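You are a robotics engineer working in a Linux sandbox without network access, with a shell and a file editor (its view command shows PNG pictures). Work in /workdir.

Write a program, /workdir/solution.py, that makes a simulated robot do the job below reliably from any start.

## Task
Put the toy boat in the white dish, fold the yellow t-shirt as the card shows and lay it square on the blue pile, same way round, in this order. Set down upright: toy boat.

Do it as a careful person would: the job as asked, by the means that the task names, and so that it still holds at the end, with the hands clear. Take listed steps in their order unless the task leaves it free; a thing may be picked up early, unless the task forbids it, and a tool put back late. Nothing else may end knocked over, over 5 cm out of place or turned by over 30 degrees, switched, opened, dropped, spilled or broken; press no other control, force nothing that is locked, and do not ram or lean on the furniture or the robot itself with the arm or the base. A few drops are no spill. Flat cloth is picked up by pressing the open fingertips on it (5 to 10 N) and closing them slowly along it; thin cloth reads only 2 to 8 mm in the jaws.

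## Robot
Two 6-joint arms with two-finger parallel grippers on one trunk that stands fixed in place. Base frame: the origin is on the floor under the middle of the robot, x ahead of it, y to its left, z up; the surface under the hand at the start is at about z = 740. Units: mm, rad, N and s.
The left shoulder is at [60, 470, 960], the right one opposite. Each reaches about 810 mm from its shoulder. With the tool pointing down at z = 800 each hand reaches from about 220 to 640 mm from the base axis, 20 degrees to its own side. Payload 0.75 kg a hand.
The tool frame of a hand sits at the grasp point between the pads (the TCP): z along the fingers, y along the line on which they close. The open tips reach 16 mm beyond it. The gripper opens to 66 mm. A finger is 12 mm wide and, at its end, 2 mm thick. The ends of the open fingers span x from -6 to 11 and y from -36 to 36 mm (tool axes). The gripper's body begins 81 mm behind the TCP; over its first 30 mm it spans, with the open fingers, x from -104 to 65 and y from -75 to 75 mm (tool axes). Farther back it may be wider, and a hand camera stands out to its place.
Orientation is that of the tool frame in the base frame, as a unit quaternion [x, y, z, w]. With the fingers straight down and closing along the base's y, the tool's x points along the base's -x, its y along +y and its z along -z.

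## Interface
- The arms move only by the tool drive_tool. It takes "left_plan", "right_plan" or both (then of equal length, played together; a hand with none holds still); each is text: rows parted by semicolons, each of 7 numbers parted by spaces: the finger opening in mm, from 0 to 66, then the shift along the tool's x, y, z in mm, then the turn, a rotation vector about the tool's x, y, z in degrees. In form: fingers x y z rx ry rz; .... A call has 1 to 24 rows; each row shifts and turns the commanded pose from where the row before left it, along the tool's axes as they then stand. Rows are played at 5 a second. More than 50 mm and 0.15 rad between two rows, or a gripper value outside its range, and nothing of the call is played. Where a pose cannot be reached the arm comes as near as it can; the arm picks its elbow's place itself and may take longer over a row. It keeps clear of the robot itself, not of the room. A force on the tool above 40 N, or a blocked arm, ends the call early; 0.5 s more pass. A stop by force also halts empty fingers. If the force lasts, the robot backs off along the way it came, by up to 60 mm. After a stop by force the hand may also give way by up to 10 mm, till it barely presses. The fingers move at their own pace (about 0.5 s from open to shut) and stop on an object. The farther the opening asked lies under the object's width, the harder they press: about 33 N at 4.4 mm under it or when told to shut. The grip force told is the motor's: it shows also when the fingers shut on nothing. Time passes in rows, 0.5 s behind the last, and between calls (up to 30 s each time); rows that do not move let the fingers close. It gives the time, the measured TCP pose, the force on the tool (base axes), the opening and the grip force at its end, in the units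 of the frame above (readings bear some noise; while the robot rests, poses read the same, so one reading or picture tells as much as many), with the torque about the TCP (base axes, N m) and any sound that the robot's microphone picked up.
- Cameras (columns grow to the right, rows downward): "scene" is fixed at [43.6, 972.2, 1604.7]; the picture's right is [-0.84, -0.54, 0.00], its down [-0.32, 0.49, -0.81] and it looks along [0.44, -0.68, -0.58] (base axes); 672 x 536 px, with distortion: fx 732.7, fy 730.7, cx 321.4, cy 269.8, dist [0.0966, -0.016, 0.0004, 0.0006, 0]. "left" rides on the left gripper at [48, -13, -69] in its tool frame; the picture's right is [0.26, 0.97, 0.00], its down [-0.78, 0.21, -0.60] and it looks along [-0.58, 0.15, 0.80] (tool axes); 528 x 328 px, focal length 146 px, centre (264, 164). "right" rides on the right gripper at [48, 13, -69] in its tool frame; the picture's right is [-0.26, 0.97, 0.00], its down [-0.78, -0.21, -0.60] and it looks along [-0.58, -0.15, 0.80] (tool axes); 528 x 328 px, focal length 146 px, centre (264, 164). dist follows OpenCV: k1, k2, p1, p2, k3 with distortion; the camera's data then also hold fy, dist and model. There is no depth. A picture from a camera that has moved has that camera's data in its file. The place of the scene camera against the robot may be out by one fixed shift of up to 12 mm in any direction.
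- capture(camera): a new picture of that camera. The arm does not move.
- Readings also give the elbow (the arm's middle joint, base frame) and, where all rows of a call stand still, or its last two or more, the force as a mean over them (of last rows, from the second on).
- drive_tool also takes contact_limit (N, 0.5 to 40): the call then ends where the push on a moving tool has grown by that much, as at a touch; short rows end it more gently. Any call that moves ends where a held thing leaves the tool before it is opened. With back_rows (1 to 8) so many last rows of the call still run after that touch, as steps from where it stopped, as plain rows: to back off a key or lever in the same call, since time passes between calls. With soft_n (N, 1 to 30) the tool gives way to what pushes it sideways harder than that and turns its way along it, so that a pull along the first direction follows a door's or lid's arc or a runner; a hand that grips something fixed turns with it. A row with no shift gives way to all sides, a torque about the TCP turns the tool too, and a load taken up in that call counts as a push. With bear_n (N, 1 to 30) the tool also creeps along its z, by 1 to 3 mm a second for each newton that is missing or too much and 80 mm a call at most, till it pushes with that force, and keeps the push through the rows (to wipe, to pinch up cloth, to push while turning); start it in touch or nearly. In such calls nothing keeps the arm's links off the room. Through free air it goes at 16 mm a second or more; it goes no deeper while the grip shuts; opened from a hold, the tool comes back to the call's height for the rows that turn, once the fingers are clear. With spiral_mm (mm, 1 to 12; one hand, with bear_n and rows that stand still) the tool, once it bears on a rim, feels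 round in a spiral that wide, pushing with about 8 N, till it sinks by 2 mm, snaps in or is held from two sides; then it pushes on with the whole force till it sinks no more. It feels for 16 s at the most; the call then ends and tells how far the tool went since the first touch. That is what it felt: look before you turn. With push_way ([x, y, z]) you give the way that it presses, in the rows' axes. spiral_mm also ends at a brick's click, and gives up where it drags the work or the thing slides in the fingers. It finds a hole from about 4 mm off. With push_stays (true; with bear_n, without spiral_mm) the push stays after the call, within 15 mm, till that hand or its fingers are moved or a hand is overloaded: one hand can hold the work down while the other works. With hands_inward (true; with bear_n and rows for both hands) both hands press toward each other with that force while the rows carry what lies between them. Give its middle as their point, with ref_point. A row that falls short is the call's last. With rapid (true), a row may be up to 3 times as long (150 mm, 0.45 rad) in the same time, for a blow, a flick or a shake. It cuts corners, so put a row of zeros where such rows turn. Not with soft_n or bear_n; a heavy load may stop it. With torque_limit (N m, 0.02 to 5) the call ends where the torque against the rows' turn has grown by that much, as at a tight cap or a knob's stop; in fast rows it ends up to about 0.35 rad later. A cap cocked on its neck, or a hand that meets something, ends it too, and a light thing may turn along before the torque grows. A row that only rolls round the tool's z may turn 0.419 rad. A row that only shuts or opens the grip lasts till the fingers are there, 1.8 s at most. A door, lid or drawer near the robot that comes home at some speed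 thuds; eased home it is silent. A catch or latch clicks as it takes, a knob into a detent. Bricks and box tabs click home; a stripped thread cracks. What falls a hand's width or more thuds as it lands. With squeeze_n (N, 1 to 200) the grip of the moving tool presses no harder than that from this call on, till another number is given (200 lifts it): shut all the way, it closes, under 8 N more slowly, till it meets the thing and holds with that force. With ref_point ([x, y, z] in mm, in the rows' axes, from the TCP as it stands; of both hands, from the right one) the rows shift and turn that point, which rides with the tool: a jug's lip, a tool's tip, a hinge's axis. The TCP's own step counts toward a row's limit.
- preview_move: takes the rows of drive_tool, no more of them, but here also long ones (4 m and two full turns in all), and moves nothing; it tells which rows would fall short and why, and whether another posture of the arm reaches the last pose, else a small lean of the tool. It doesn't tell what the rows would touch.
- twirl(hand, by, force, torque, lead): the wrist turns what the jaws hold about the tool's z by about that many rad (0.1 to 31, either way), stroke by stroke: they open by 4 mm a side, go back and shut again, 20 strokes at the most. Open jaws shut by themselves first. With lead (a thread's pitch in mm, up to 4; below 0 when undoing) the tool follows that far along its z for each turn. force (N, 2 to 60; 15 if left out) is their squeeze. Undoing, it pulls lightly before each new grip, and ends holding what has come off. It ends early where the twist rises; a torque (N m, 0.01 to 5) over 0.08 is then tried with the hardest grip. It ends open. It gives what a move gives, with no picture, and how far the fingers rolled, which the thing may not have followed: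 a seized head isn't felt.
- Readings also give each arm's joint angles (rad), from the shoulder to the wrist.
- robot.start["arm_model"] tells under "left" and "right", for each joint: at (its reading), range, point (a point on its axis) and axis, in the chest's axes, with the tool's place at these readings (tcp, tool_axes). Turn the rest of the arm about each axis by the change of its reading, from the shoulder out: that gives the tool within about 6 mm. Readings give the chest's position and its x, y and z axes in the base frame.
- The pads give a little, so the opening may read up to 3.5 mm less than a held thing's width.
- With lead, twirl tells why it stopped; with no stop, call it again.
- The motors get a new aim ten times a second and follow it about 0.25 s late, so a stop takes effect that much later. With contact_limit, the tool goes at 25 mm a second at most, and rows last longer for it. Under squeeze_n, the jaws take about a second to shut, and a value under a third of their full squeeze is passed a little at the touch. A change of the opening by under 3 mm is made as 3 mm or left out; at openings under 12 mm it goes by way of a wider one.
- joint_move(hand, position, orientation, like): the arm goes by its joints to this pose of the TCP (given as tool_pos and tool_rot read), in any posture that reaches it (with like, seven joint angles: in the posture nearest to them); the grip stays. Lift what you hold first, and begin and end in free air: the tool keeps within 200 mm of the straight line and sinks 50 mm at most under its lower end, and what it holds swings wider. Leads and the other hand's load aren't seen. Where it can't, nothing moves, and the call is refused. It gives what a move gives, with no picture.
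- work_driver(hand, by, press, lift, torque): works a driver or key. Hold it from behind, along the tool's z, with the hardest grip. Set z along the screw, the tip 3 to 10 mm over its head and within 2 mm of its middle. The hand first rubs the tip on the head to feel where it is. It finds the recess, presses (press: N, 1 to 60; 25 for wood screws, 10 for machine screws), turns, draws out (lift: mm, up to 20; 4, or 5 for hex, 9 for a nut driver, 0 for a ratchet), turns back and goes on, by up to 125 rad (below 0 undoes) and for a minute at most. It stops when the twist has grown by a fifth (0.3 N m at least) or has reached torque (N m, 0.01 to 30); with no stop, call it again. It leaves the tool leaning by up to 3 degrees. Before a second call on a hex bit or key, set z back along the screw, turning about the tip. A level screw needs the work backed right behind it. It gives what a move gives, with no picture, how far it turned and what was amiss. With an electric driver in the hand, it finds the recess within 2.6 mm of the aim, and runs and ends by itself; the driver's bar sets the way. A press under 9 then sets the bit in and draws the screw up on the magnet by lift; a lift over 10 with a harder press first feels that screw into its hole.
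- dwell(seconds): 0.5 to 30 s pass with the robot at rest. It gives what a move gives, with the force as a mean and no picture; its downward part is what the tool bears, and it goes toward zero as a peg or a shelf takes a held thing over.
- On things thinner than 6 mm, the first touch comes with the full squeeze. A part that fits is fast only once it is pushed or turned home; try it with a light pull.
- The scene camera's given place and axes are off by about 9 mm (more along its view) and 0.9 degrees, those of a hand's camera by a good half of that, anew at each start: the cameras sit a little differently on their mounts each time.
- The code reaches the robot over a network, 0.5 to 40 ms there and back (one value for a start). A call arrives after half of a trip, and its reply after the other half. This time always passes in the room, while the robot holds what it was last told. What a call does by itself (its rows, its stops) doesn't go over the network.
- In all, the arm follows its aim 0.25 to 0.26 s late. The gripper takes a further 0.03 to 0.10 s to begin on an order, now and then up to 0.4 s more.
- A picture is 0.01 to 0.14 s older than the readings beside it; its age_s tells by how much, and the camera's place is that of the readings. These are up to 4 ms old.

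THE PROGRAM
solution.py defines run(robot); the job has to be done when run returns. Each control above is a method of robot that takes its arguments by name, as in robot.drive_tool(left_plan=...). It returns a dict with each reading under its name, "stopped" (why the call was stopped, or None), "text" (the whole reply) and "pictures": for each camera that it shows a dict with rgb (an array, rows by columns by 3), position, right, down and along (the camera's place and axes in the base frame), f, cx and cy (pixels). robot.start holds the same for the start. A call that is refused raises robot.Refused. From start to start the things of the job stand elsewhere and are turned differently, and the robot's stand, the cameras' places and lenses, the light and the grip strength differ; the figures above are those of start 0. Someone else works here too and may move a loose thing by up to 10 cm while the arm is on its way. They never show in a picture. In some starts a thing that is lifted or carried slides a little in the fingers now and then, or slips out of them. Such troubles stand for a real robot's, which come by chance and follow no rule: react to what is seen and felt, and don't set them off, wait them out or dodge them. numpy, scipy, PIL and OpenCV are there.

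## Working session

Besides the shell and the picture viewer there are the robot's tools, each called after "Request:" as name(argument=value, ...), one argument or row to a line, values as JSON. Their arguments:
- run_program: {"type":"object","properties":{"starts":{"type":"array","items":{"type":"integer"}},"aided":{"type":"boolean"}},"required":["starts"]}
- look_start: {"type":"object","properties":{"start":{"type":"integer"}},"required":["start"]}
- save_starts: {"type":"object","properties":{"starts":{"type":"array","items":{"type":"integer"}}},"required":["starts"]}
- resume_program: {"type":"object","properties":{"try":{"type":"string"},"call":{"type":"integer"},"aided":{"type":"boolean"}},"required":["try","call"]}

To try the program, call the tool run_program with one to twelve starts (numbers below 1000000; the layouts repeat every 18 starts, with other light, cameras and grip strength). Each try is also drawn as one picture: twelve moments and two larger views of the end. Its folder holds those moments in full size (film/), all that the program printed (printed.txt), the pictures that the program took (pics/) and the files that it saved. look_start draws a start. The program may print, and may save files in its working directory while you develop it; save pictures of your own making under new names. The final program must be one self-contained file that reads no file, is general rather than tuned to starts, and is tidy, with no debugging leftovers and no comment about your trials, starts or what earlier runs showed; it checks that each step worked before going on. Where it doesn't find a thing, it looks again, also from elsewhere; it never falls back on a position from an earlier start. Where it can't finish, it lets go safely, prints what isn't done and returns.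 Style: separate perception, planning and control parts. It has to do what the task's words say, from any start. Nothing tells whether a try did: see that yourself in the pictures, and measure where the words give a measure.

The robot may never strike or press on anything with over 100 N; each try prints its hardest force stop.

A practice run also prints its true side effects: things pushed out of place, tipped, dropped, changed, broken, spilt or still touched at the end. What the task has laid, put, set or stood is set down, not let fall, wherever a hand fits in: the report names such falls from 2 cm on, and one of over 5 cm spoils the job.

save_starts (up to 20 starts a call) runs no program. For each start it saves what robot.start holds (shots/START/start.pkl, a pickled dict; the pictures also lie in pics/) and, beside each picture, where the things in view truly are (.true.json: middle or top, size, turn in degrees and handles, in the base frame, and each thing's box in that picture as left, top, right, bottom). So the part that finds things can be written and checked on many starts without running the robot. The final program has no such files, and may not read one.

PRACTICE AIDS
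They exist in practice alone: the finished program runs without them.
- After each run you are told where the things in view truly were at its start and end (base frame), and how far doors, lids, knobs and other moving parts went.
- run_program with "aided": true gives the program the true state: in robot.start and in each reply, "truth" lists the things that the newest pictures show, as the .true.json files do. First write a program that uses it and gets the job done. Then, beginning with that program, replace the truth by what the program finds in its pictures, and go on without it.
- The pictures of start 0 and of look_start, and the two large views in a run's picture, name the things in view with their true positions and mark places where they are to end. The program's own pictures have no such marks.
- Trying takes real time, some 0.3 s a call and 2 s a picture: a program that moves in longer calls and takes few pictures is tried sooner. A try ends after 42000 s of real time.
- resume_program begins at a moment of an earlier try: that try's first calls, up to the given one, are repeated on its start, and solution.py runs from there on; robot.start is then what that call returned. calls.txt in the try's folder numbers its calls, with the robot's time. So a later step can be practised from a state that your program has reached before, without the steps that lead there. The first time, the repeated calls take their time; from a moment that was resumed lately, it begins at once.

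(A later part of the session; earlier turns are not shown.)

```bash
cd /workdir/dev; cat src/p75_spread.py src/p80_fold.py
```

```text
# ======================================================================================
# The job: spreading the shirt out
# ======================================================================================

HEM_SPAN = 2 * HALF_WIDTH - 24
FREE_SPAN = 272.0
ROUNDS = 16


class Spreader:
    """Turns a heap into a shirt that lies flat and face down.

    Stretched between two of its tips and laid down, the shirt soon shows its hem.
    Held by the hem's corners, it hangs open.
    """

    def __init__(self, bench, hands):
        self.bench, self.hands, self.arms = bench, hands, bench.arms
        self.flat, self.open = plan_flat_lay(bench.room), plan_open_lay(bench.room)
        self.last_lay, self.chance = self.open, np.random.default_rng(int(self.arms.time))

    def overview(self):
        shots = []
        for x in (275, 505):
            shots += self.bench.look({"left": (x, 40, TABLE_Z), "right": (x, -280, TABLE_Z)}, 400, 0.0)
        cloth = Cloth(shots, self.bench.room, TABLE_Z + 5)
        left_end = cloth.farthest((0, 1))
        if left_end[1] < 140:
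            return cloth
        return Cloth(shots + self.bench.look({"left": at_height(left_end + (0, 30), TABLE_Z)}, 400, 0.0), self.bench.room, TABLE_Z + 5)

    def hang(self, frame, u, span, height, step):
        return self.hands.pair(frame, u, span, TABLE_Z + height, step, upright=True)

    def stretch(self, frame, u, height):
        """Draws the hands apart until the cloth between them holds them back; gives that distance."""
        hands, arms = self.hands, self.arms
        span = max(hands.span(), FREE_SPAN)
        hands.carry(hands.lift_apart(100, span), self.hang(frame, u, span, height, 44))
        for span in np.arange(span + 25, 600, 25):
            hands.carry(self.hang(frame, u, span, height, 30))
            apart = norm(arms.tip("left") - arms.tip("right"))
            print('   stretch %.0f %.0f' % (span, apart))  #DBG
            if span - apart > 32:
                return apart + 6
        raise Mishap("there is no cloth between the hands")

    def open_up(self, cloth, whim):
        """Stretches the shirt between its likely sleeves and lays it down toward the robot."""
        hands, frame = self.hands, self.open
        grasps = plan_sleeve_grasps(cloth, self.bench.room, direction(self.last_lay.yaw), lambda: self.chance.normal(0, whim))
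        if grasps is None:
            return self.gather(cloth)
        DBG.show('tips', cloth, [g.point for g in grasps.values()], [cloth.stitched_edge()])  #DBG
        hands.pinch(grasps)
        span = self.stretch(frame, -150, 460)
        DBG.scene('stretch')  #DBG
        hands.carry(*(self.hang(frame, u, max(span - slack, FREE_SPAN), height, step)
                      for u, height, slack, step in ((-10, 440, 0, 30), (0, 405, 0, 12), (-200, 160, 0, 42), (-320, 40, 30, 36))))
        hands.release()
        self.last_lay = frame

    def gather(self, cloth):
        """Takes a shirt that offers no two tips with one hand, and puts it down in the middle of the table."""
        inner = cloth.points[cloth.depth(cloth.points) > 15]
        point = inner[np.argmin(norm(inner - MIDDLE) - 3 * np.minimum(self.bench.room.pile.distance(inner), 50))]
        self.hands.pinch({nearest_hand(point): Grasp(point, 0.0)}, 44)
        self.hands.carry(self.hands.shift(UP * 300))
        self.hands.put_down()

    def lay_flat(self, grasps):
        """Lets the shirt hang from its hem and lays it on the table, collar first."""
        hands, frame = self.hands, self.flat
        hands.pinch(grasps)
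        apart = norm(grasps["left"].point - grasps["right"].point)
        span = np.clip(HEM_SPAN - 10, apart, 1.25 * apart) + 4
        hands.carry(hands.shift(UP * 70), self.hang(frame, 170, span, 380, 40),
                    self.hang(frame, 10, span, 465, 36), self.hang(frame, -10, span, 450, 12))
        DBG.scene('hem')  #DBG
        hands.carry(*(self.hang(frame, u, span, height, step)
                      for u, height, step in ((-5, 430, 20), (365, 40, 36), (390, 25, 25), (415, 7, 20))))
        hands.release(opening=24, away={hand: turned((8, -8 * MIRROR[hand]), frame.yaw) for hand in HANDS})
        self.last_lay = frame

    def swap_hem(self, grasps):
        """Turns the hem to where each hand reaches the other's corner; gives those grasps."""
        hands, frame = self.hands, plan_hem_swap(self.bench.room)
        hands.pinch(grasps)
        hands.carry(hands.shift(UP * 70), *(self.hang(frame, u, HEM_SPAN, height, step) for u, height, step
                                            in ((-180, 400, 40), (-180, 220, 40), (-25, 35, 36), (0, 10, 20))))
        hands.release(opening=24)
        grasps = plan_hem_grasps(self.overview(), self.bench.room, Frame(frame.world((14 - LENGTH, 0)), frame.yaw), True)
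        if grasps is None:
            raise Mishap("the hem has not come to lie open")
        return grasps

    def hang_by_hem(self, cloth, frame, face_up):
        """Lays the shirt flat if the hands can take its hem; tells whether they could."""
        room = self.bench.room
        grasps = plan_hem_grasps(cloth, room, frame, face_up)
        if grasps is None:
            return False
        DBG.show('hem', cloth, [g.point for g in grasps.values()], [frame.world(HEM_END)])  #DBG
        if not takeable(room, grasps):
            crossed = {other(hand): grasp for hand, grasp in grasps.items()}
            if not takeable(room, crossed):
                return False
            grasps = self.swap_hem(crossed)
        self.lay_flat(grasps)
        return True

    def run(self):
        """Gives the frame of the shirt once it lies ready for folding."""
        hangs = stretches = 0
        for _ in range(ROUNDS):
            cloth = self.overview()
            face_up, whole = cloth.printed > 1200, cloth.fit(FLAT_OUTLINE, self.flat)
            print('whole', whole, round(cloth.agreement(FLAT_OUTLINE, whole), 2), near_frame(whole, self.flat))  #DBG
            if not face_up and cloth.agreement(FLAT_OUTLINE, whole) > 0.8 and near_frame(whole, self.flat):
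                DBG.show('flat', cloth, [], [whole.world(FLAT_OUTLINE)])  #DBG
                return whole
            frame = cloth.fitted_hem() or cloth.stitched_hem() or (self.flat if hangs and self.last_lay is self.flat else None)
            print('hem fit', 'F' if cloth.fitted_hem() else 'S' if frame else '-', frame, 'print', cloth.printed)  #DBG
            hangs += 1
            try:
                if not (frame and hangs <= 2 and self.hang_by_hem(cloth, frame, face_up)):
                    hangs, stretches = 0, stretches + 1
                    self.open_up(cloth, 50.0 if stretches > 3 else 0.0)
            except Mishap as mishap:
                print("Looking at the shirt again:", mishap)
                self.hands.put_down()
        raise Trouble("the shirt would not lie flat")


def near_frame(frame, wanted):
    ends = [(0, 0), (LENGTH, 0)]
    return norm(frame.world(ends) - wanted.world(ends)).max() < 55


# ======================================================================================
# The job: folding the shirt
# ======================================================================================

HANDS_APART = 126.0
STRIP_SIDE = np.array([(u, fold_line(u)) for u in range(60, 401, 20)])
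STRIP_ENDS = np.vstack([COLLAR, HEM[np.abs(HEM[:, 1]) < 60]])
RIGHT_OUTLINE = np.vstack([STRIP_ENDS, mirrored(SHOULDER_SEAM), mirrored(SIDE_SEAM)])
LEFT_OUTLINE = np.vstack([STRIP_ENDS, STRIP_SIDE])
STRIP_OUTLINE = np.vstack([LEFT_OUTLINE, mirrored(STRIP_SIDE)])


class Folder:
    """Folds the face-down shirt: both sides in, then the hem to the collar. Side 1 is left, -1 right."""

    def __init__(self, bench, hands, frame):
        self.bench, self.hands, self.frame = bench, hands, frame
        self.cloth = None

    def view(self, u):
        return self.bench.look({"right": at_height(self.frame.world((u, 0)), TABLE_Z)}, 400, self.frame.yaw)

    def look(self, outline):
        """Sees the cloth afresh, and finds the shirt's frame by the part of its outline that should show."""
        self.cloth = Cloth(self.view(90) + self.view(340), self.bench.room, TABLE_Z + 10)
        self.frame = self.cloth.fit(outline, self.frame)
        print('frame', self.frame.centre, round(np.degrees(self.frame.yaw), 1), round(self.cloth.agreement(outline, self.frame), 2), ' '.join('%d:%d/%d' % (u, self.cloth.edge(self.frame, u, 1), self.cloth.edge(self.frame, u, -1)) for u in range(40, 440, 40)))  #DBG
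        DBG.show('fold', self.cloth, [], [self.frame.world(outline), self.frame.world(STRIP_OUTLINE)])  #DBG
        if self.cloth.agreement(outline, self.frame, 18.0) < 0.6:
            raise Mishap("the shirt has lost its shape")

    def corner(self, side):
        return self.frame.local(self.cloth.farthest(turned((1, side), self.frame.yaw), band=26))

    def sleeve(self, side, u, onto=None):
        """The outermost place on a sleeve, about at u, that the fingers can get at, and draw `onto` a new frame."""
        rim = self.cloth.points[np.abs(self.cloth.depth(self.cloth.points) - EDGE_INSET) < 2]
        local = self.frame.local(rim[(rim[:, 0] > 215) & (self.bench.room.pile.distance(rim) > 36)])
        local = local[(onto or self.frame).world(local)[:, 0] > 210]
        return local[np.argmax(side * local[:, 1] - 0.012 * (local[:, 0] - u) ** 2)]

    def bulge(self, side, first, last):
        """How far the cloth sticks out most over a fold line between two u, and where to take it there."""
        over, u = max((self.cloth.edge(self.frame, u, side) - fold_line(u), u) for u in range(first, last + 1, 15))
        return over, np.array([u, side * (fold_line(u) + over - EDGE_INSET)])

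    def seam(self, side, u):
        return np.array([u, side * (self.cloth.edge(self.frame, u, side) - EDGE_INSET)])

    def turn_in(self, points, onto=None, slack=(0, 0)):
        """Folds one side over, holding it at {hand: point}.

        The shirt is first drawn `onto` a new frame. `slack` leads from the points to where they would lie in flat cloth.
        """
        hands, frame, room = self.hands, self.frame, self.bench.room
        side = np.sign(next(iter(points.values()))[1])
        hands.pinch({hand: Grasp(frame.world(point), frame.yaw - side * np.pi / 2) for hand, point in points.items()})
        if onto is not None:
            self.frame = frame = onto
            ends = {hand: frame.world(point - (0, 6)) for hand, point in points.items()}
            high = min(thing.distance(end) for thing in (room.pile, room.dish) for end in ends.values()) < 26
            hands.carry(hands.shift(UP * (55 if high else 15), 20),
                        hands.leg({hand: at_height(end, TABLE_Z + (62 if high else 25)) for hand, end in ends.items()}, 16))
        flat = {hand: point + slack for hand, point in points.items()}
        ends = shift_into_reach({hand: at_height(frame.world(folded_in(point)), TABLE_Z + 13) for hand, point in flat.items()})
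        print('turn in', points, {hand: (folded_in(point), frame.local(ends[hand]) - folded_in(point)) for hand, point in flat.items()})  #DBG
        hands.carry(hands.arc(ends, {hand: max(0.72 * (abs(v) - fold_line(u)), 45) for hand, (u, v) in flat.items()}))
        hands.release(opening=24, away=dict.fromkeys(points, turned((0, -10 * side), frame.yaw)))

    def sides(self):
        """The left side with both hands; the right, which only the right hand reaches, in two goes."""
        self.look(FLAT_OUTLINE)
        strip = plan_strip(self.bench.room, self.frame, self.sleeve(1, 130))
        self.turn_in({"right": self.sleeve(1, 130, strip), "left": self.corner(1)}, strip)
        self.look(RIGHT_OUTLINE)
        self.turn_in({"right": self.seam(-1, 385)}, slack=(0, 6))
        self.look(LEFT_OUTLINE)
        self.turn_in({"right": self.sleeve(-1, 165)}, slack=(-20, -33))

    def trim(self):
        """Rolls in what still sticks out over a fold line."""
        self.look(STRIP_OUTLINE)
        for _ in range(3):
            over, point = max((self.bulge(side, 70, 415) for side in (1, -1)), key=lambda bulge: bulge[0])
            if over < 20:
                return
            print('trim', over, point)  #DBG
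            self.turn_in({nearest_hand(self.frame.world(folded_in(point))): point})
            self.look(STRIP_OUTLINE)

    def hem(self):
        """Rolls the hem's half over the collar's, low and taut so that it lies down smooth."""
        hands, frame = self.hands, self.frame
        left, right = self.corner(1) - (2, 6), self.corner(-1)
        right[1] -= np.clip(HANDS_APART - (left - right)[1], 0, 12)
        print('hem', left, right)  #DBG
        grasps = {hand: Grasp(frame.world(corner), frame.yaw + np.pi - MIRROR[hand] * 0.6, frame.yaw + MIRROR[hand] * 1.2)
                  for hand, corner in zip(HANDS, (left, right))}
        hands.pinch(eased(self.bench.room, grasps, frame.yaw + np.pi), (44, 36, 50)[DBG.variant], spared=-direction(frame.yaw))
        paths = {hand: hem_path(frame, hands.tips[hand], yaw_of(hands.axes[hand])) for hand in HANDS}
        hands.carry(*(hands.leg(shift_into_reach({hand: paths[hand][k] for hand in HANDS}), step)
                      for k, step in enumerate((15, 25, 25, 25, 20, 12))))
        DBG.scene('hemdown')  #DBG
        hands.release(opening=24, away=dict.fromkeys(HANDS, turned((-8, 0), frame.yaw)))

    def package(self):
        """The shirt's frame, its folded box, which points from the collar to the fold, and the grasps to lift it by."""
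        cloth = Cloth(self.view(50) + self.view(150), self.bench.room, TABLE_Z + 16)
        box = folded_box(cloth.mask, self.frame.yaw)
        grasps = plan_fold_grasps(cloth, box)
        print('package', box, round(np.degrees(box.yaw - self.frame.yaw), 1), [self.frame.local(g.point) for g in grasps.values()])  #DBG
        DBG.show('package', cloth, [g.point for g in grasps.values()], [traced(np.vstack([box.corners(), box.corners()[:1]]))])  #DBG
        if np.abs(box.size - self.bench.room.pile.size - (-15, 10)).max() > 45:
            raise Mishap("the shirt has not folded to the right size")
        return self.frame, box, grasps

    def run(self):
        self.sides()
        self.trim()
        self.hem()
        return self.package()
```

```bash
cd /workdir/dev; cat src/p85_stack.py; cat exp.py
```

```text
# ======================================================================================
# The job: onto the pile
# ======================================================================================

BOTH_FLAPS = 5.0


class Stacker:
    """Turns the folded shirt over onto the pile.

    A pile that the right hand can't reach is slid nearer for that time; `home` is where it stood.
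    """

    def __init__(self, bench, hands):
        self.bench, self.hands, self.arms = bench, hands, bench.arms
        self.home = None

    def view(self, box):
        return [shot for u in (-50, 45) for shot in self.bench.look({"left": at_height(box.world((u, 0)), PILE_TOP)}, 390, box.yaw)]

    def find_pile(self, covered=False):
        """Measures the pile from straight above, with the yellow shirt if that covers it."""
        pile = self.bench.room.pile
        for _ in range(3):
            shots = self.view(pile)
            mask = blue_mask(shots, PILE_TOP - 6)
            if covered:
                mask |= yellow_mask(shots, PILE_TOP + 16) & (pile.distance(CLOTH.xy) < 60)
            if CLOTH.area(largest(mask)) < 15000:
                raise Trouble("the pile can't be seen")
            seen, pile = pile, folded_box(largest(mask), pile.yaw)
            print('pile', pile, DBG.R.truth.get('folded blue t-shirt', {}).get('centre'), DBG.R.truth.get('folded blue t-shirt', {}).get('yaw'))  #DBG
            if norm(seen.centre - pile.centre) < 20:
                break
        self.bench.room = self.bench.room._replace(pile=pile)

    def push_pile(self, place):
        """Slides the pile sideways along the table."""
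        arms, room = self.arms, self.bench.room
        self.home = self.home or room.pile
        first, last = pushing_poses(room.pile, place)
        self.bench.travel({"left": moved(first, UP * 90)}, {"left": OPEN})
        arms.move(Leg({"left": moved(first, UP * 6)}, step=25))
        arms.settle(["left"], tries=1)
        arms.move(Leg({"left": first}), Leg({"left": last}, step=10))
        print('pushed', room.pile.local(place.centre), arms.tip('left') - tip_of(last), arms.force['left'])  #DBG
        back = moved(last, unit(first.p - last.p) * 26)
        arms.move(Leg({"left": back}, step=20), Leg({"left": moved(back, UP * 100)}))
        self.bench.room = room._replace(pile=place)

    def fetch_pile(self, paths):
        self.find_pile()
        for _ in range(3):
            pile = self.bench.room.pile
            place = plan_pile_place(pile, paths)
            if norm(place.centre - pile.centre) < 7:
                return
            self.push_pile(place._replace(centre=place.world((0, -10))))
            self.find_pile()

    def return_pile(self):
        for slack in (15, 30):
            if self.home is not None and abs(self.bench.room.pile.local(self.home.centre)[1]) > slack:
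                self.push_pile(self.home)
                self.find_pile(covered=True)

    def take_fold(self, package, grasps):
        """Pinches the fold; a hand that has only the outer layer takes it again, farther in. Gives where they hold it."""
        hands = self.hands
        for again in (True, True, False):
            hands.pinch(grasps, 60)
            hands.carry(hands.shift(UP * 30, 12))
            print('fold held', self.arms.opening)  #DBG
            thin = [hand for hand in HANDS if self.arms.opening[hand] < BOTH_FLAPS]
            if not (thin and again):
                return grasps
            hands.carry(hands.shift(-UP * 26, 12))
            hands.release(thin, opening=50)
            grasps = {hand: grasp._replace(point=grasp.point + turned((-5, 10 * MIRROR[hand]), package.yaw) * (hand in thin))
                      for hand, grasp in grasps.items()}

    def turn_over(self, frame, package, grasps):
        """Lifts the package by its fold, and lays it collar first so that its underside comes up."""
        hands = self.hands
        self.fetch_pile(laying_paths(frame, package, grasps))
        pile, paths = self.bench.room.pile, laying_paths(frame, package, self.take_fold(package, grasps))
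        (first, _, height), span = (paths["left"][0] + paths["right"][0]) / 2, (paths["left"] - paths["right"])[0, 1]
        hands.carry(hands.pair(package, 0, span, TABLE_Z + height - 45, 22), hands.pair(package, -30, span, PILE_TOP + height, 22))
        print('hanging', self.arms.opening)  #DBG
        hands.carry(hands.pair(pile, first, span, PILE_TOP + height + 25, 34),
                    hands.leg({hand: over_pile(pile, paths[hand][0]) for hand in HANDS}, 12))
        trim = hands.true_up()
        DBG.scene('over')  #DBG
        for k, (step, share) in enumerate(((12, 1.0), (22, 0.7), (22, 0.3), (14, 0.0)), 1):
            hands.carry(hands.leg({hand: over_pile(pile, paths[hand][k]) + share * trim[hand] for hand in HANDS}, step))
            print('  lay', *[self.arms.tip(h) - over_pile(pile, paths[h][k]) for h in HANDS])  #DBG
        self.arms.settle(HANDS, 5.0, 1)
        print('laid', *[(self.arms.tip(h) - hands.tips[h], self.arms.opening[h]) for h in HANDS])  #DBG
        hands.release(opening=24, away=dict.fromkeys(HANDS, turned((-14, 0), pile.yaw)))

    def pat(self):
        """Presses the shirt smooth with spread fingertips, from its collar to its fold."""
        pile = self.bench.room.pile
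        spots = [tip_pose(over_pile(pile, np.array([u, v * (-1) ** row, 9.0])), tool_axes(pile.yaw))
                 for row, u in enumerate((55, 15, -22, -56, -88)) for v in (43, -43)]
        self.bench.travel({"left": moved(spots[0], UP * 60)}, {"left": 50.0})
        for spot in spots:
            above = {"left": moved(spot, UP * 50)}
            self.arms.move(Leg(above), Leg(), Leg({"left": spot}, step=20), Leg(rows=2), Leg(above, step=30))

    def inspect(self):
        pile = self.bench.room.pile
        shots = self.view(pile)
        cloth = Cloth(shots, self.bench.room, PILE_TOP + 16)
        DBG.show('pile', cloth, [], [traced(np.vstack([b.corners(), b.corners()[:1]])) for b in (pile,)])  #DBG
        return worst_flaw(cloth, find_neckline(shots[-1:], pile, PILE_TOP + 16), pile)

    def clear(self):
        """Lifts the shirt off the pile by a shoulder, so that it falls open."""
        hands, pile = self.hands, self.bench.room.pile
        for _ in range(3):
            yellow = CLOTH.depth(yellow_mask(self.view(pile), PILE_TOP + 10)) > 14
            on_pile = CLOTH.xy[yellow & (pile.distance(CLOTH.xy) < -22)]
            if len(on_pile) == 0:
                break
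            point = on_pile[np.argmax(pile.local(on_pile) @ (1, -0.5))]
            try:
                hands.pinch({"left": Grasp(point, pile.yaw + np.pi)}, 36, PILE_TOP)
                hands.carry(hands.shift(UP * 120, 25), hands.leg({"left": at_height(pile.world((0, -40)), TABLE_Z + 470)}))
            except Mishap as mishap:
                print("Trying again:", mishap)
            hands.put_down()
        self.find_pile()


# ======================================================================================
# The whole job
# ======================================================================================

PATIENCE_S = 1700.0


def fold_and_stack(bench, boat_job):
    """Spreads, folds and stacks the shirt. Starts over until it is neat, at first with a margin for what isn't seen."""
    hands = ClothHands(bench)
    stacker = Stacker(bench, hands)
    try:
        while True:
            try:
                frame = Spreader(bench, hands).run()
                boat_job.run()
                stacker.turn_over(*Folder(bench, hands, frame).run())
                stacker.pat()
                share, flaw = stacker.inspect()
            except Mishap as mishap:
                share, flaw = np.inf, str(mishap)
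                hands.put_down()
            share = DBG.judge(share, flaw)  #DBG
            if share <= np.interp(bench.arms.time / PATIENCE_S, [0.4, 1.0], [0.72, 1.0]):
                return
            if bench.arms.time > PATIENCE_S:
                raise Trouble(flaw)
            print("Folding the shirt again:", flaw)
            stacker.clear()
    finally:
        hands.put_down()
        stacker.return_pile()


def run(robot):
    bench = Bench(robot)
    DBG.bench = bench  #DBG
    undone = "the toy boat is not in the dish and the t-shirt is not folded"
    try:
        boat_job = BoatJob(bench, bench.survey())
        DBG.surveyed()  #DBG
        boat_job.run()
        undone = "the t-shirt does not lie neatly on the pile"
        fold_and_stack(bench, boat_job)
        undone = "the toy boat does not stand in the dish"
        boat_job.check()
        print("Done.")
    except (Trouble, robot.Refused) as trouble:
        print(f"Not done: {undone} ({trouble}).")
        DBG.trace()  #DBG
    bench.withdraw()
import sys; sys.path.insert(0,'/workdir/dev')
from harness import *
from core import *
from viz import *
import traceback,core
class _Room:
    def __new__(c,*a): return Room(*(a[:3]+a[-1:]))
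class _U(pickle.Unpickler):
    def find_class(s,m,n): return _Room if n=='Room' else super().find_class(m,n)
def unp(f): return _U(open(f,'rb')).load()
WORK=Grid((120,-460),(720,480),1.25)
def overview(B,R,tag,c=-140,z=745):
    S=[]
    for x in (250,490):
        S+=B.look({'left':np.array([x,c+150,z]),'right':np.array([x,c-150,z])},400,0.0)
    save(B,R,tag,S,z); return S
def save(B,R,tag,S,z=745):
    m,q=mosaic(S,WORK,z); im=top(m,scale=170); axes(im,WORK); t=R.truth.get('yellow t-shirt')
    if t:
        for i,p in enumerate(t['own_corners']): dot(im,WORK,p,t=str(i))
        dot(im,WORK,t['neck'],t='n')
    cv2.imwrite(f'm_{tag}.png',im)
    slim=[]
    for s in S:
        import copy; s=copy.copy(s); s.colour=s.colour.astype(np.float16); s.free=s.free.astype(np.float16); slim.append(s)
    pickle.dump((slim,t,B.room),open(f's_{tag}.pkl','wb'))
    R.say(tag,{k:v for k,v in (t or {}).items() if k not in('box','name','corners')})
def scene(R,tag):
    p=R.capture(camera='scene')['pictures']['scene']; cv2.imwrite(f'v_{tag}.png',np.asarray(p['rgb'])[...,::-1])
def prefix(robot,boat=True):
    R=Spy(robot); B=Bench(R); S=B.survey(); pickle.dump(B.dump+(R.truth,),open('survey.pkl','wb')); R.say('surveyed')
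    pickle.dump((B.eyes.errors,B.eyes.free,B.eyes.tint,B.room),open('bench.pkl','wb'))
    if boat:
        try: BoatJob(B,S).run()
        except Exception: traceback.print_exc(file=sys.stdout)
        R.say('boat done',R.truth.get('toy boat'))
    return R,B,S
def keys(R):
    t=R.truth['yellow t-shirt']; return np.array(t['own_corners']),np.array(t['neck']),np.array(t['centre'])

def resumed(robot,src):
    R=Spy(robot); R.start=R.dwell(seconds=0.5); B=Bench(R)
    E,free,tint,B.room=unp(f'/workdir/runs/{src}/bench.pkl'); pickle.dump((E,free,tint,B.room),open('bench.pkl','wb'))
    B.arms.set_offsets({h:E[h][:6] for h in HANDS}); ey=Eyes.__new__(Eyes); ey.arms,ey.errors,ey.free,ey.tint=B.arms,E,free,tint; B.eyes=ey
    R.capture(camera='left'); R.capture(camera='right')
    return R,B,ClothHands(B)
def two(x,y,s,z): return {'left':np.array([x,y+s/2,z],float),'right':np.array([x,y-s/2,z],float)}
def arc(C,ends,height,step=22,n=6,zend=752):
    t=C.tips(); L=[]
    for a in np.linspace(0,np.pi,n+1)[1:]:
        L.append(C.leg({h:at_height(t[h][:2]+(ends[h][:2]-t[h][:2])*(1-np.cos(a))/2,745+(zend-745)*min(1,2*a/np.pi)+(height[h] if isinstance(height,dict) else height)*np.sin(a)) for h in ends},step))
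    return L
def near(B,R,tag,p=(400,-150),hand='right'):
    S=B.look({hand:np.array([p[0]-110,p[1],745.])},400,0.0)+B.look({hand:np.array([p[0]+110,p[1],745.])},400,0.0); save(B,R,tag,S); return S
def ymask(S,grid=WORK,z=748):
    m,q=mosaic(S,grid,z); return ndimage.binary_fill_holes(largest(grid.closed(grid.opened(is_yellow(m)&(q>0),3),4)))
def one(B,R,tag,p,d=330,hand='right',z=748):
    S=B.look({hand:at_height(p,745.)},d,0.0); save(B,R,tag,S,z); return S
V=lambda *a: np.array(a,float)
RUN=int(os.getcwd().split('/')[-1].split('_')[0]) if '_start' in os.getcwd() else 0
def show(R,tag,cl,S,B,marks=(),lines=()):
    G=Grid((120,-520),(720,420),1.5) if 'pile' not in tag and len(tag)!=2 else Grid(B.room.pile.centre-(160,250),B.room.pile.centre+(160,250),0.8); m,q=mosaic(S,G,cl.z if hasattr(cl,'z') else 750); im=top(m,scale=170); axes(im,G); t=R.truth.get('yellow t-shirt')
    if t:
        for i,p in enumerate(t['own_corners']): dot(im,G,p,t=str(i))
        dot(im,G,t['neck'],t='n')
    for p in marks: dot(im,G,p,(255,0,0),3)
    for L in lines:
        for p in L: dot(im,G,p,(0,150,0),1)
    cv2.imwrite(f'm_{tag}.png',im); import copy; slim=[]
    for s in S:
        s=copy.copy(s); s.colour=s.colour.astype(np.float16); s.free=s.free.astype(np.float16); slim.append(s)
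    pickle.dump((slim,t,B.room),open(f's_{tag}.pkl','wb'))
    R.say(tag,*[(t or {}).get(k) for k in('own_corners','neck','top_z')])
def load(f):
    S,t,room=unp(f'/workdir/runs/{f}.pkl')
    for s in S: s.colour=s.colour.astype(np.float32); s.free=s.free.astype(np.float32)
    return S,t,room

def hook(R,B):
    n=[0]
    def sh(tag,cl,marks=(),lines=()):
        n[0]+=1; show(R,f'{n[0]:02d}{tag}',cl,cl.shots,B,marks,lines)
    def sc(tag):
        n[0]+=1; scene(R,f'{n[0]:02d}{tag}'); t=R.truth.get('yellow t-shirt') or {}
        R.say(tag,t.get('own_corners'),t.get('neck'),*[B.arms.tip(h) for h in HANDS],list(B.arms.opening.values()))
    def hs(tag):
        S=[B.eyes.shoot(h) for h in HANDS]; pickle.dump((S,R.truth.get('yellow t-shirt'),B.room),open(f'h_{tag}.pkl','wb'))
    DBG.show=sh; DBG.scene=sc; DBG.R=R; DBG.hands=hs
def stereo(R,B,tag='st'):
    p=B.room.pile; S=[]
    for u,v,dyaw in ((-70,60,0),(-70,-60,0),(0,0,0),(-110,0,0)):
        S+=B.look({'left':at_height(p.world((u,v)),800.)},290,p.yaw+dyaw)
    show(R,tag,None,S,B); R.say('pile',R.truth.get('folded blue t-shirt'))

def whole(robot,attempts=1,variant=None,stop=None,force=(),real=1e9):
    R=Spy(robot); R.limit=real; n=[0]
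    def judge(share,flaw):
        n[0]+=1; R.say('JUDGE',n[0],round(share,2),flaw)
        if n[0]>=attempts: core.PATIENCE_S=1.
        return 9. if n[0]==1 and R.no in force else share
    DBG.judge=judge; DBG.R=R; DBG.variant=R.no%3 if variant is None else variant; DBG.lift_first=R.no%2
    def surveyed():
        B=DBG.bench; hook(R,B); pickle.dump((B.eyes.errors,B.eyes.free,B.eyes.tint,B.room),open('bench.pkl','wb')); R.say('surveyed',B.room.pile,R.truth.get('folded blue t-shirt'))
    DBG.surveyed=surveyed; DBG.trace=lambda: traceback.print_exc(file=sys.stdout)
    if stop: core.fold_and_stack=stop
    try: core.run(R)
    except Exception: traceback.print_exc(file=sys.stdout)
    try:
        B=DBG.bench
        if not stop: stereo(R,B); B.withdraw()
    except Exception: traceback.print_exc(file=sys.stdout)
    R.say('end',R.truth.get('toy boat'))

def letgo(K,pile):
    hands,arms=K.hands,K.arms; g=dict(arms.goal)
    def at(u,z): return {h:moved(g[h],at_height(turned((u,0),pile.yaw),z)) for h in HANDS}
    room=min(tip_of(g[h])[0] for h in HANDS)-212
    if DBG.variant==1: arms.move(Leg(grips=dict.fromkeys(HANDS,24.)),Leg(),Leg(at(-14,6),step=15),Leg(at(-min(45,room),9),step=15))
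    else: arms.move(Leg(grips=dict.fromkeys(HANDS,24.)),Leg(),Leg(at(-20,2),dict.fromkeys(HANDS,60.),step=10),Leg(at(-min(30,room),10),step=10))
    hands.release(opening=arms.grip['left'])
def after(K):
    B,arms,R=K.bench,K.arms,DBG.R; p=B.room.pile; ax=tool_axes(p.yaw)
    P=lambda u,v,z: {'left':tip_pose(at_height(p.world((u,v)),PILE_TOP+z),ax)}
    stereo(R,B,'sa')
    B.travel(P(0,40,80),{'left':40.})
    for u in (10,-35,-80):
        for v in (40,-40):
            arms.move(Leg(P(u,v,60)),Leg(P(u,v,8),step=20),Leg()); print('pat',p.local(arms.tip('left'))-(u,v),arms.tip('left')[2]-PILE_TOP,arms.force['left'])
            arms.move(Leg(P(u,v,60),step=30))
    stereo(R,B,'sb')
    B.travel(P(-20,35,80),{'left':50.})
    for v in (38,-38):
        end=max(-122,214-p.centre[0]+10)
        arms.move(Leg(P(-45,v,60)),Leg(P(-45,v,25),step=20),Leg(P(end,v,25),step=12),Leg()); print('stroke',p.local(arms.tip('left')),arms.tip('left')[2]-PILE_TOP)
        arms.move(Leg(P(end,v,65),step=30))
    stereo(R,B,'sc')
DBG.letgo=letgo; DBG.after=after
```

```bash
cd /workdir/dev; cat src/p47_shirt.py; sed -n '/^def find_dish/,$p' src/p45_find.py
```

```text
# ======================================================================================
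# Perception: the yellow shirt
# ======================================================================================
# The shirt's frame has its origin between the collar's tips; u runs to the hem, v to the left.

LENGTH, HALF_WIDTH, ARMPIT = 432.0, 158.0, 185.0
CLOTH = Grid((60, -620), (780, 520), 2.0)


def traced(corners, spacing=10.0):
    """Evenly spaced points along a polyline."""
    corners = np.asarray(corners, float)
    way = np.concatenate([[0], np.cumsum(norm(np.diff(corners, axis=0)))])
    at = np.linspace(0, way[-1], int(way[-1] / spacing) + 2)
    return np.column_stack([np.interp(at, way, corners[:, k]) for k in (0, 1)])


def mirrored(points):
    return np.asarray(points, float) * [1, -1]


HALF_COLLAR = traced([(13, 0), (10, 25), (1, 49), (15, 65)], 5)
COLLAR = np.vstack([HALF_COLLAR, mirrored(HALF_COLLAR)])
SHOULDER_SEAM = traced([(20, 75), (30, 100), (42, 130)])
SIDE_SEAM = traced([(ARMPIT + 20, HALF_WIDTH), (LENGTH - 30, HALF_WIDTH)])
HEM = traced([(LENGTH, -130), (LENGTH, 130)])
FLAT_OUTLINE = np.vstack([COLLAR, SHOULDER_SEAM, mirrored(SHOULDER_SEAM), SIDE_SEAM, mirrored(SIDE_SEAM), HEM])


HEM_END = np.vstack([HEM, SIDE_SEAM[-12:], mirrored(SIDE_SEAM[-12:])])
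HEM_PANEL = Grid((LENGTH - 130, -130), (LENGTH - 34, 130), 4.0).xy.reshape(-1, 2)

Grasp = namedtuple("Grasp", "point inward facing", defaults=(None,))


def hem_frame(left, right):
    """The frame of a shirt with the hem's corners at these points."""
    yaw = heading(left - right) - np.pi / 2
    return Frame((left + right) / 2 - LENGTH * direction(yaw), yaw)


def outline_of(mask):
    """Points round a mask on the CLOTH grid, 4 mm apart and anticlockwise, and the inward normal at each."""
    cells = max(cv2.findContours(mask.astype(np.uint8), cv2.RETR_EXTERNAL, cv2.CHAIN_APPROX_NONE)[0], key=len)
    ring = CLOTH.xy[cells[:, 0, 1], cells[:, 0, 0]]
    ring = ndimage.gaussian_filter1d(traced(np.vstack([ring, ring[:1]]), 4.0)[:-1], 2.0, axis=0, mode="wrap")
    return ring, turned(unit(np.roll(ring, -2, axis=0) - np.roll(ring, 2, axis=0)), np.pi / 2)


def folded_box(mask, yaw):
    """The rectangle that the edges of a folded shirt follow, with its long sides about along `yaw`."""
    ring, inward = outline_of(CLOTH.fill(hull(CLOTH, CLOTH.opened(mask, 6))))
    for _ in range(3):
        askew = wrap(2 * (heading(inward.T) - yaw) + np.pi) / 2
        yaw += np.average(askew, weights=np.exp(-(askew / 0.3) ** 2))
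    low, high = np.percentile(turned(ring, -yaw), [7, 93], axis=0)
    return Box(turned((low + high) / 2, yaw), yaw, high - low)


def blue_mask(shots, z):
    picture, quality = mosaic(shots, CLOTH, z)
    return CLOTH.opened(is_blue(picture) & (quality > 0), 2)


def yellow_mask(shots, z):
    picture, quality = mosaic(shots, CLOTH, z)
    return CLOTH.opened(is_yellow(picture) & (quality > 0), 2)


def find_neckline(shots, pile, z):
    """The middle of the dark, arched seam round the collar's front, on a shirt that lies on the pile; or None."""
    grid = Grid.around(pile.world((60, 0)), 140, 1.5)
    picture, quality = mosaic(shots, grid, z)
    shade, cloth = shade_of(picture), grid.depth(is_yellow(picture) & (quality > 0)) > 4
    if not cloth.any():
        return None
    groove = cv2.GaussianBlur(shade, None, 2.6) - cv2.GaussianBlur(shade, None, 1.0)
    groove = np.tanh(groove / (3 * np.median(np.abs(groove[cloth])) + 1e-6)) * cloth
    stencil, angles = Grid.around((0, 0), 90, grid.cell), np.linspace(-1.35, 1.35, 60)
    best, best_match = None, 0.5
    for turn, depth, half_width in itertools.product(np.arange(-0.24, 0.25, 0.06), range(34, 59, 6), range(52, 65, 4)):
        arch = turned(np.column_stack([depth * (1 - np.cos(angles)), half_width * np.sin(angles)]), pile.yaw + turn)
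        line = np.exp(-(cKDTree(traced(arch, 1.0)).query(stencil.xy, distance_upper_bound=5)[0] / 1.5) ** 2)
        match = cv2.filter2D(groove, -1, line / line.sum(), borderType=cv2.BORDER_CONSTANT)
        if match.max() > best_match:
            best, best_match = grid.xy.reshape(-1, 2)[match.argmax()] + arch.mean(axis=0), match.max()
    return best


def shade_of(picture):
    return np.log(np.maximum(picture[..., :2].mean(axis=2), 0.02))


def slopes(function):
    """The Jacobian of a function that is only smooth over whole millimetres."""
    return lambda x: np.array([function(x + h) - function(x - h) for h in np.eye(len(x))]).T / 2


class Cloth:
    """The yellow shirt as seen from above. Its outline is what the pictures agree on at height z."""

    def __init__(self, shots, room, z):
        self.shots, self.z = shots, z  #DBG
        own = (room.card.distance(CLOTH.xy) > 0) & (room.dish.distance(CLOTH.xy) > -5)
        off_pile = room.pile.distance(CLOTH.xy) > 12
        votes, prints, weights = np.zeros((3,) + CLOTH.shape)
        for shot in shots:
            picture, quality = flatten(shot, CLOTH, z)
            yellow = CLOTH.opened(is_yellow(picture) & own & (quality > 0), 2)
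            coloured = is_red(picture) & own | is_blue(picture) & off_pile
            printed = coloured & (CLOTH.depth(yellow) > -30) & (room.dish.distance(CLOTH.xy) > 0)
            shirt = CLOTH.closed(yellow | printed, 4)
            shirt |= (CLOTH.depth(CLOTH.depth(shirt) > -70) > 70) & (CLOTH.depth(CLOTH.opened(printed, 4)) > -80)
            votes += quality * ndimage.binary_fill_holes(shirt)
            prints += quality * printed
            weights += quality
        self.mask = ndimage.binary_fill_holes(largest(CLOTH.opened(votes > 0.72 * weights, 4)))
        self.printed = CLOTH.area(self.mask & (prints > 0.4 * weights))
        self.depth_map = CLOTH.depth(self.mask)
        self.points = CLOTH.xy[self.mask]
        picture = mosaic(shots, CLOTH, z)[0]
        self.shade = shade_of(picture)
        self.emblem = CLOTH.xy[largest(is_red(picture) & own & (self.depth_map > -25) & (self.shade > -2.5))]
        if CLOTH.area(self.mask) < 8000:
            raise Mishap("the shirt is not where it was expected")

    def depth(self, points):
        return CLOTH.sample(self.depth_map, points, -500.0)

    def fit(self, outline, guess):
        """The frame near `guess` that lays the outline's points best onto the cloth's edge."""
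        def misses(x):
            return self.depth(Frame(x[:2], x[2] / 200).world(outline))

        x = np.append(guess.centre, guess.yaw * 200)
        for scale in (25.0, 8.0, 3.0):
            x = least_squares(misses, x, loss="cauchy", f_scale=scale, jac=slopes(misses)).x
        return Frame(x[:2], x[2] / 200)

    def agreement(self, outline, frame, within=9.0):
        """The share of an outline that lies on the cloth's edge."""
        return np.mean(np.abs(self.depth(frame.world(outline))) < within)

    def creasing(self, points):
        """How strongly folds show in the shading at these points; about 0.04 for smooth cloth."""
        relief = cv2.GaussianBlur(self.shade, None, 1.0) - cv2.GaussianBlur(self.shade, None, 4.0)
        return np.percentile(np.abs(CLOTH.sample(relief, points)), 97)

    def stitched_edge(self):
        """The longest stretch of the outline that has a hem's stitching beside it, as points."""
        ring, inward = outline_of(self.mask)
        shade = CLOTH.sample(self.shade, ring[:, None] + inward[:, None] * np.arange(1.0, 27.0)[:, None])
        line = np.minimum(shade[:, :-10], shade[:, 10:]) - shade[:, 5:-5]
        line = ndimage.median_filter(ndimage.uniform_filter1d(line, 5, axis=0, mode="wrap").max(axis=1), 9, mode="wrap")
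        bend = np.abs(wrap(np.roll(heading(inward.T), 4) - np.roll(heading(inward.T), -4)))
        stitched = (line > 0.022) & (bend < 0.6)
        start = np.argmin(stitched)
        return np.roll(ring, -start, axis=0)[largest(np.roll(stitched, -start))]

    def tips(self, least=0.1):
        """The corners and lobes that stick out, as (tip, inward direction, sharpness)."""
        cover = cv2.filter2D(self.mask.astype(np.float32), -1, CLOTH.disc(44) / CLOTH.disc(44).sum())
        rim = CLOTH.xy[self.mask & (self.depth_map < 3)]
        sharpness = 0.5 - CLOTH.sample(cover, rim)
        found = []
        for k in np.argsort(-sharpness):
            if sharpness[k] > least and all(norm(rim[k] - tip) > 55 for tip, _, _ in found):
                near = self.points[norm(self.points - rim[k]) < 44]
                found.append((rim[k], heading(near.mean(axis=0) - rim[k]), sharpness[k]))
        return found

    def fitted_hem(self):
        """The shirt's frame by the outline of a smooth hem and the side seams next to it, or None."""
        best, best_score = None, 0.85
        for (a, _, _), (b, _, _) in itertools.permutations(self.tips(), 2):
            if 1.6 * HALF_WIDTH < norm(a - b) < 2.2 * HALF_WIDTH:
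                frame = hem_frame(a, b)
                score = np.mean(self.depth(frame.world(HEM_PANEL)) > 0) ** 2
                if score > 0.6:
                    frame = self.fit(HEM_END, frame)
                    score *= self.agreement(HEM_END, frame, 14.0) * min(0.06 / self.creasing(frame.world(HEM_PANEL)), 1)
                    if score > best_score:
                        best, best_score = frame, score
        return best

    def stitched_hem(self):
        """The shirt's frame by stitching that runs from one corner to another, farther than on a cuff; or None."""
        stitches, tips = self.stitched_edge(), np.array([tip for tip, _, _ in self.tips()])
        if len(stitches) < 45 or len(tips) < 2:
            return None
        gaps = norm(tips[:, None] - stitches[[-1, 0]])
        left, right = tips[gaps.argmin(axis=0)]
        return hem_frame(left, right) if gaps.min(axis=0).max() < 90 and 215 < norm(left - right) < 345 else None

    def edge(self, frame, u, side):
        """How far the cloth reaches to one side of a frame's axis at u (side +1: left, -1: right)."""
        local = frame.local(self.points)
        return (side * local[np.abs(local[:, 0] - u) < 6, 1]).max(initial=0.0)

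    def farthest(self, way, among=None, band=18.0):
        """A point just inside the cloth where it reaches out farthest in a direction."""
        points = self.points if among is None else self.points[among]
        reach = points @ unit(way)
        tip = points[np.argmax(reach)]
        return points[(reach > reach.max() - band) & (norm(points - tip) < 2.5 * band)].mean(axis=0)


def find_dish(shots, grid, keep_out):
    """The place where the dish's outline best follows a sharp step from bright inside to darker outside."""
    white, seen = whiteness(shots, grid)
    fine, coarse = (cv2.GaussianBlur(np.log(np.maximum(white, 0.3)), None, blur / grid.cell) for blur in (1.5, 6.0))
    slope = np.array(np.gradient(fine - coarse, grid.cell)) * (grid.depth(seen & (white > 0.35)) > 4)
    slope /= np.hypot(*slope) + 0.012
    allowed = np.all([thing.distance(grid.xy) > 30 for thing in keep_out], axis=0)
    stencil, best, best_match = Grid.around((0, 0), 80, grid.cell), None, 0.44
    for yaw, corner in itertools.product(np.radians(np.arange(0, 180, 4)), (DISH_CORNER, DISH_CORNER + 1.5)):
        outside = Box(np.zeros(2), yaw, DISH_SIZE - 2 * DISH_CORNER).distance(stencil.xy) - corner
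        band = np.exp(-(outside / 2) ** 2)
        inward = -np.array(np.gradient(outside, grid.cell)) * band / band.sum()
        match = sum(cv2.filter2D(slope[k], -1, inward[k], borderType=cv2.BORDER_CONSTANT) for k in (0, 1)) * allowed
        if match.max() > best_match:
            best, best_match = Box(grid.xy.reshape(-1, 2)[match.argmax()], yaw, DISH_SIZE), match.max()
    DBG.match = best_match  #DBG
    return best


def rim_shows(shot, dish):
    """Whether the dish is still in its place, from a close picture that shows only part of it."""
    grid = Grid.around(dish.centre, 110, 1.0)
    white, seen = whiteness([shot], grid)
    across = np.array([along_sides(dish, margin) for margin in range(-14, 15, 2)])
    shown = (grid.sample(seen & (white > 0.35), across) > 0.99).all(axis=0)
    profile = grid.sample(white, across[:, shown])
    steps = (profile[:-3] / profile[3:]).max(axis=0)
    print('rim', shown.sum(), np.round(np.percentile(steps, [10, 30, 50, 70]) * 100) if shown.any() else None)  #DBG
    return shown.sum() < 5 or np.median(steps) > 1.2


def boat_stencil(grid, yaw, slant):
    """Where an upright boat shows red at its deck's level; `slant` is how far a point seems to move for each mm up."""
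    def outline(plan, rise):
        points = turned(plan, yaw)
        return grid.fill(cv2.convexHull(np.float32([*points, *(points + slant * rise)]))[:, 0])

    return np.float32(outline(HULL_PLAN, TABLE_Z - DECK_Z) & ~outline(CABIN_PLAN, 12))


def find_boat(shots, grid):
    """The boat, from a red blob of its size that isn't a print on the shirt; or None. Its yaw points to the bow."""
    picture, _ = mosaic(shots, grid, DECK_Z)
    hulls = []
    for blob in blobs(grid.closed(is_red(picture), 10)):
        if grid.area(blob) > 200:
            box = Box.around(grid.xy[blob])
            around = np.abs(box.distance(grid.xy) - 12) < 8
            if 25 < box.size[0] < 100 and 12 < box.size[1] < 60 and is_yellow(picture[around]).mean() < 0.5:
                hulls.append(box)
    if not hulls:
        return None
    rough = max(hulls, key=lambda box: box.size.prod()).centre
    near, stencil = Grid.around(rough, 70, 1.0), Grid.around((0, 0), 42, 1.0)
    shot = max(shots, key=lambda shot: flatten(shot, near, DECK_Z)[1].mean())
    red, sight = np.float32(is_red(flatten(shot, near, DECK_Z)[0])), at_height(rough, DECK_Z) - shot.position
    yaws = np.radians(np.arange(-180, 180, 4))
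    match = np.array([cv2.matchTemplate(red, boat_stencil(stencil, yaw, -sight[:2] / sight[2]), cv2.TM_CCORR_NORMED)
                      for yaw in yaws])
    turn, *cell = np.unravel_index(match.argmax(), match.shape)
    DBG.match = match.max()  #DBG
    hull_box = Box(near.xy[tuple(cell)] - stencil.low, yaws[turn], np.ptp(HULL_PLAN, axis=0))
    return UprightBoat(*hull_box) if match.max() > 0.75 else hull_box


def find_yellow(shots, room, z):
    """Where the yellow shirt lies, as a mask on the ROOM grid."""
    yellow = is_yellow(mosaic(shots, ROOM, z)[0]) & (room.card.distance(ROOM.xy) > 0)
    yellow &= ROOM.depth(ROOM.fill(room.table)) > -40
    return ndimage.binary_fill_holes(largest(ROOM.closed(ROOM.opened(yellow, 8), 8)))


Room = namedtuple("Room", "table card pile dish")


def find_room(shots, points):
    """The things that the arms must keep clear of; None if one of them isn't found."""
    table, card, pile = find_table(shots), find_card(points), find_pile(shots, PILE_TOP)
    if table is None or card is None or pile is None:
        return None
    dish = find_dish(shots, BENCH, [card, pile])
    return dish and Room(table, card, pile, dish)
```

```bash
cd /workdir; ls runs | tail -14; grep -E "^(dish|boat|grip|down|nudged|Trying|The dish|Not done)|STOPPED" runs/034_start95/out.txt | cut -c1-230; echo; grep -E "^(dish|boat|grip|down|nudged|Trying|The dish|Not done)|STOPPED|TEXT" runs/034_start94/out.txt | cut -c1-230
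```

```text
033_start87
033_start88
034_start101
034_start102
034_start104
034_start105
034_start106
034_start90
034_start91
034_start93
034_start94
034_start95
034_start97
034_start98
dish Box(centre=array([653.8, 171.2]), yaw=np.float64(0.9773843811168246), size=array([121.,  96.])) [651.0, 177.0, 751.0]
boat UprightBoat(centre=array([ 419.3, -202.4]), yaw=np.float64(-2.303834612632515), size=array([59.5, 27. ])) [421.0, -201.0, 757.0]
grip 27.1 [ 2.6 -0.3  2.2]
down 27.1 [2.1 1.8 1.3] [-5.9 -9.3  3.4]
dish Box(centre=array([653.8, 171.2]), yaw=np.float64(0.9773843811168246), size=array([121.,  96.])) [651.0, 177.0, 751.0]
boat UprightBoat(centre=array([462. ,  16.4]), yaw=np.float64(-3.141592653589793), size=array([59.5, 27. ])) [462.0, 22.0, 757.0]
grip 27.1 [-0.8 -0.9  2.3]
[59 t=62.6 r=203] STOPPED stopped in row 11 (left hand): the held thing left the tool; the commanded pose is now the measured one
Trying again: the boat slipped or the move was cut short
dish Box(centre=array([653.8, 171.2]), yaw=np.float64(0.9773843811168246), size=array([121.,  96.])) [651.0, 177.0, 751.0]
boat UprightBoat(centre=array([585.6, 112.7]), yaw=np.float64(2.8623399732707004), size=array([59.5, 27. ])) [584.0, 118.0, 757.0]
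[74 t=76.3 r=217] STOPPED stopped in row 2 (left hand): the force on the tool passed its limit at 40 N (the readings are from after the stop); the commanded pose is now the measured one
grip 46.2 [10.  -0.7 20.3]
Trying again: the boat slipped or the move was cut short
dish Box(centre=array([662.5, 165. ]), yaw=np.float64(0.9773843811168246), size=array([121.,  96.])) [659.0, 171.0, 751.0]
boat UprightBoat(centre=array([586.1, 120.6]), yaw=np.float64(2.722713633111154), size=array([59.5, 27. ])) [584.0, 126.0, 757.0]
[86 t=88.6 r=229] STOPPED stopped in row 2 (left hand): the force on the tool passed its limit at 40 N (the readings are from after the stop); the commanded pose is now the measured one
grip 17.0 [ 6.7 -4.  17.6]
down 17.0 [ 6.1 -3.3 19.9] [-13.    5.7  25.6]
[95 t=97.8 r=241] STOPPED stopped in row 1 (left hand): the force on the tool passed its limit at 40 N (the readings are from after the stop); the commanded pose is now the measured one
dish Box(centre=array([678.8, 167.5]), yaw=np.float64(0.9773843811168246), size=array([121.,  96.])) [675.0, 173.0, 751.0]
boat UprightBoat(centre=array([667. , 161.3]), yaw=np.float64(2.722713633111154), size=array([59.5, 27. ])) [658.0, 169.0, 771.0]
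dish Box(centre=array([678.8, 167.5]), yaw=np.float64(0.9773843811168246), size=array([121.,  96.])) [675.0, 173.0, 751.0]
boat UprightBoat(centre=array([664.4, 161.8]), yaw=np.float64(2.722713633111154), size=array([59.5, 27. ])) [658.0, 169.0, 771.0]
Not done: the t-shirt does not lie neatly on the pile (the shirt would not lie flat).

dish Box(centre=array([648.8, -91.2]), yaw=np.float64(1.2566370614359172), size=array([121.,  96.])) [644.0, -90.0, 751.0]
boat UprightBoat(centre=array([ 479.5, -296.9]), yaw=np.float64(0.8377580409572782), size=array([59.5, 27. ])) [478.0, -294.0, 757.0]
nudged [579.3 -68.7 752. ] [638.3 -87.9 752. ] [-2.6 10.8 14.1] [-17.7 -11.2   4.8]
dish Box(centre=array([ 682.5, -102.5]), yaw=np.float64(1.1868238913561442), size=array([121.,  96.])) [677.0, -101.0, 751.0]
boat UprightBoat(centre=array([ 478.3, -297.6]), yaw=np.float64(0.8377580409572782), size=array([59.5, 27. ])) [478.0, -294.0, 757.0]
grip 26.9 [0.  0.1 1.8]
down 26.9 [3.9 2.2 5.2] [4.2 1.7 2.4]
dish Box(centre=array([ 681.2, -102.5]), yaw=np.float64(1.1868238913561442), size=array([121.,  96.])) [677.0, -100.0, 751.0]
boat UprightBoat(centre=array([ 697.6, -100.2]), yaw=np.float64(0.4188790204786391), size=array([59.5, 27. ])) [689.0, -100.0, 762.0]
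[86 t=91.5 r=511] STOPPED stopped in row 1 (right hand): the held thing left the tool; the commanded pose is now the measured one
dish Box(centre=array([ 682.5, -102.5]), yaw=np.float64(1.1868238913561442), size=array([121.,  96.])) [677.0, -100.0, 751.0]
boat UprightBoat(centre=array([ 698.4, -100.2]), yaw=np.float64(0.4188790204786391), size=array([59.5, 27. ])) [689.0, -100.0, 762.0]
TEXT ['left'] ['left hand out of reach, approached as far as the arm can: row 20 (row 20: joint 6 at its end (1 is at the shoulder); short by 7.0 mm and 0.105 rad)']
[305 t=381.4 r=3798] STOPPED stopped in row 4 (left hand): the held thing left the tool; the commanded pose is now the measured one
dish Box(centre=array([ 682.5, -101.2]), yaw=np.float64(1.1868238913561442), size=array([121.,  96.])) [677.0, -100.0, 751.0]
boat UprightBoat(centre=array([700. , -99.3]), yaw=np.float64(0.4188790204786391), size=array([59.5, 27. ])) [689.0, -100.0, 762.0]
Not done: the t-shirt does not lie neatly on the pile (the boat or the dish is out of reach).
```

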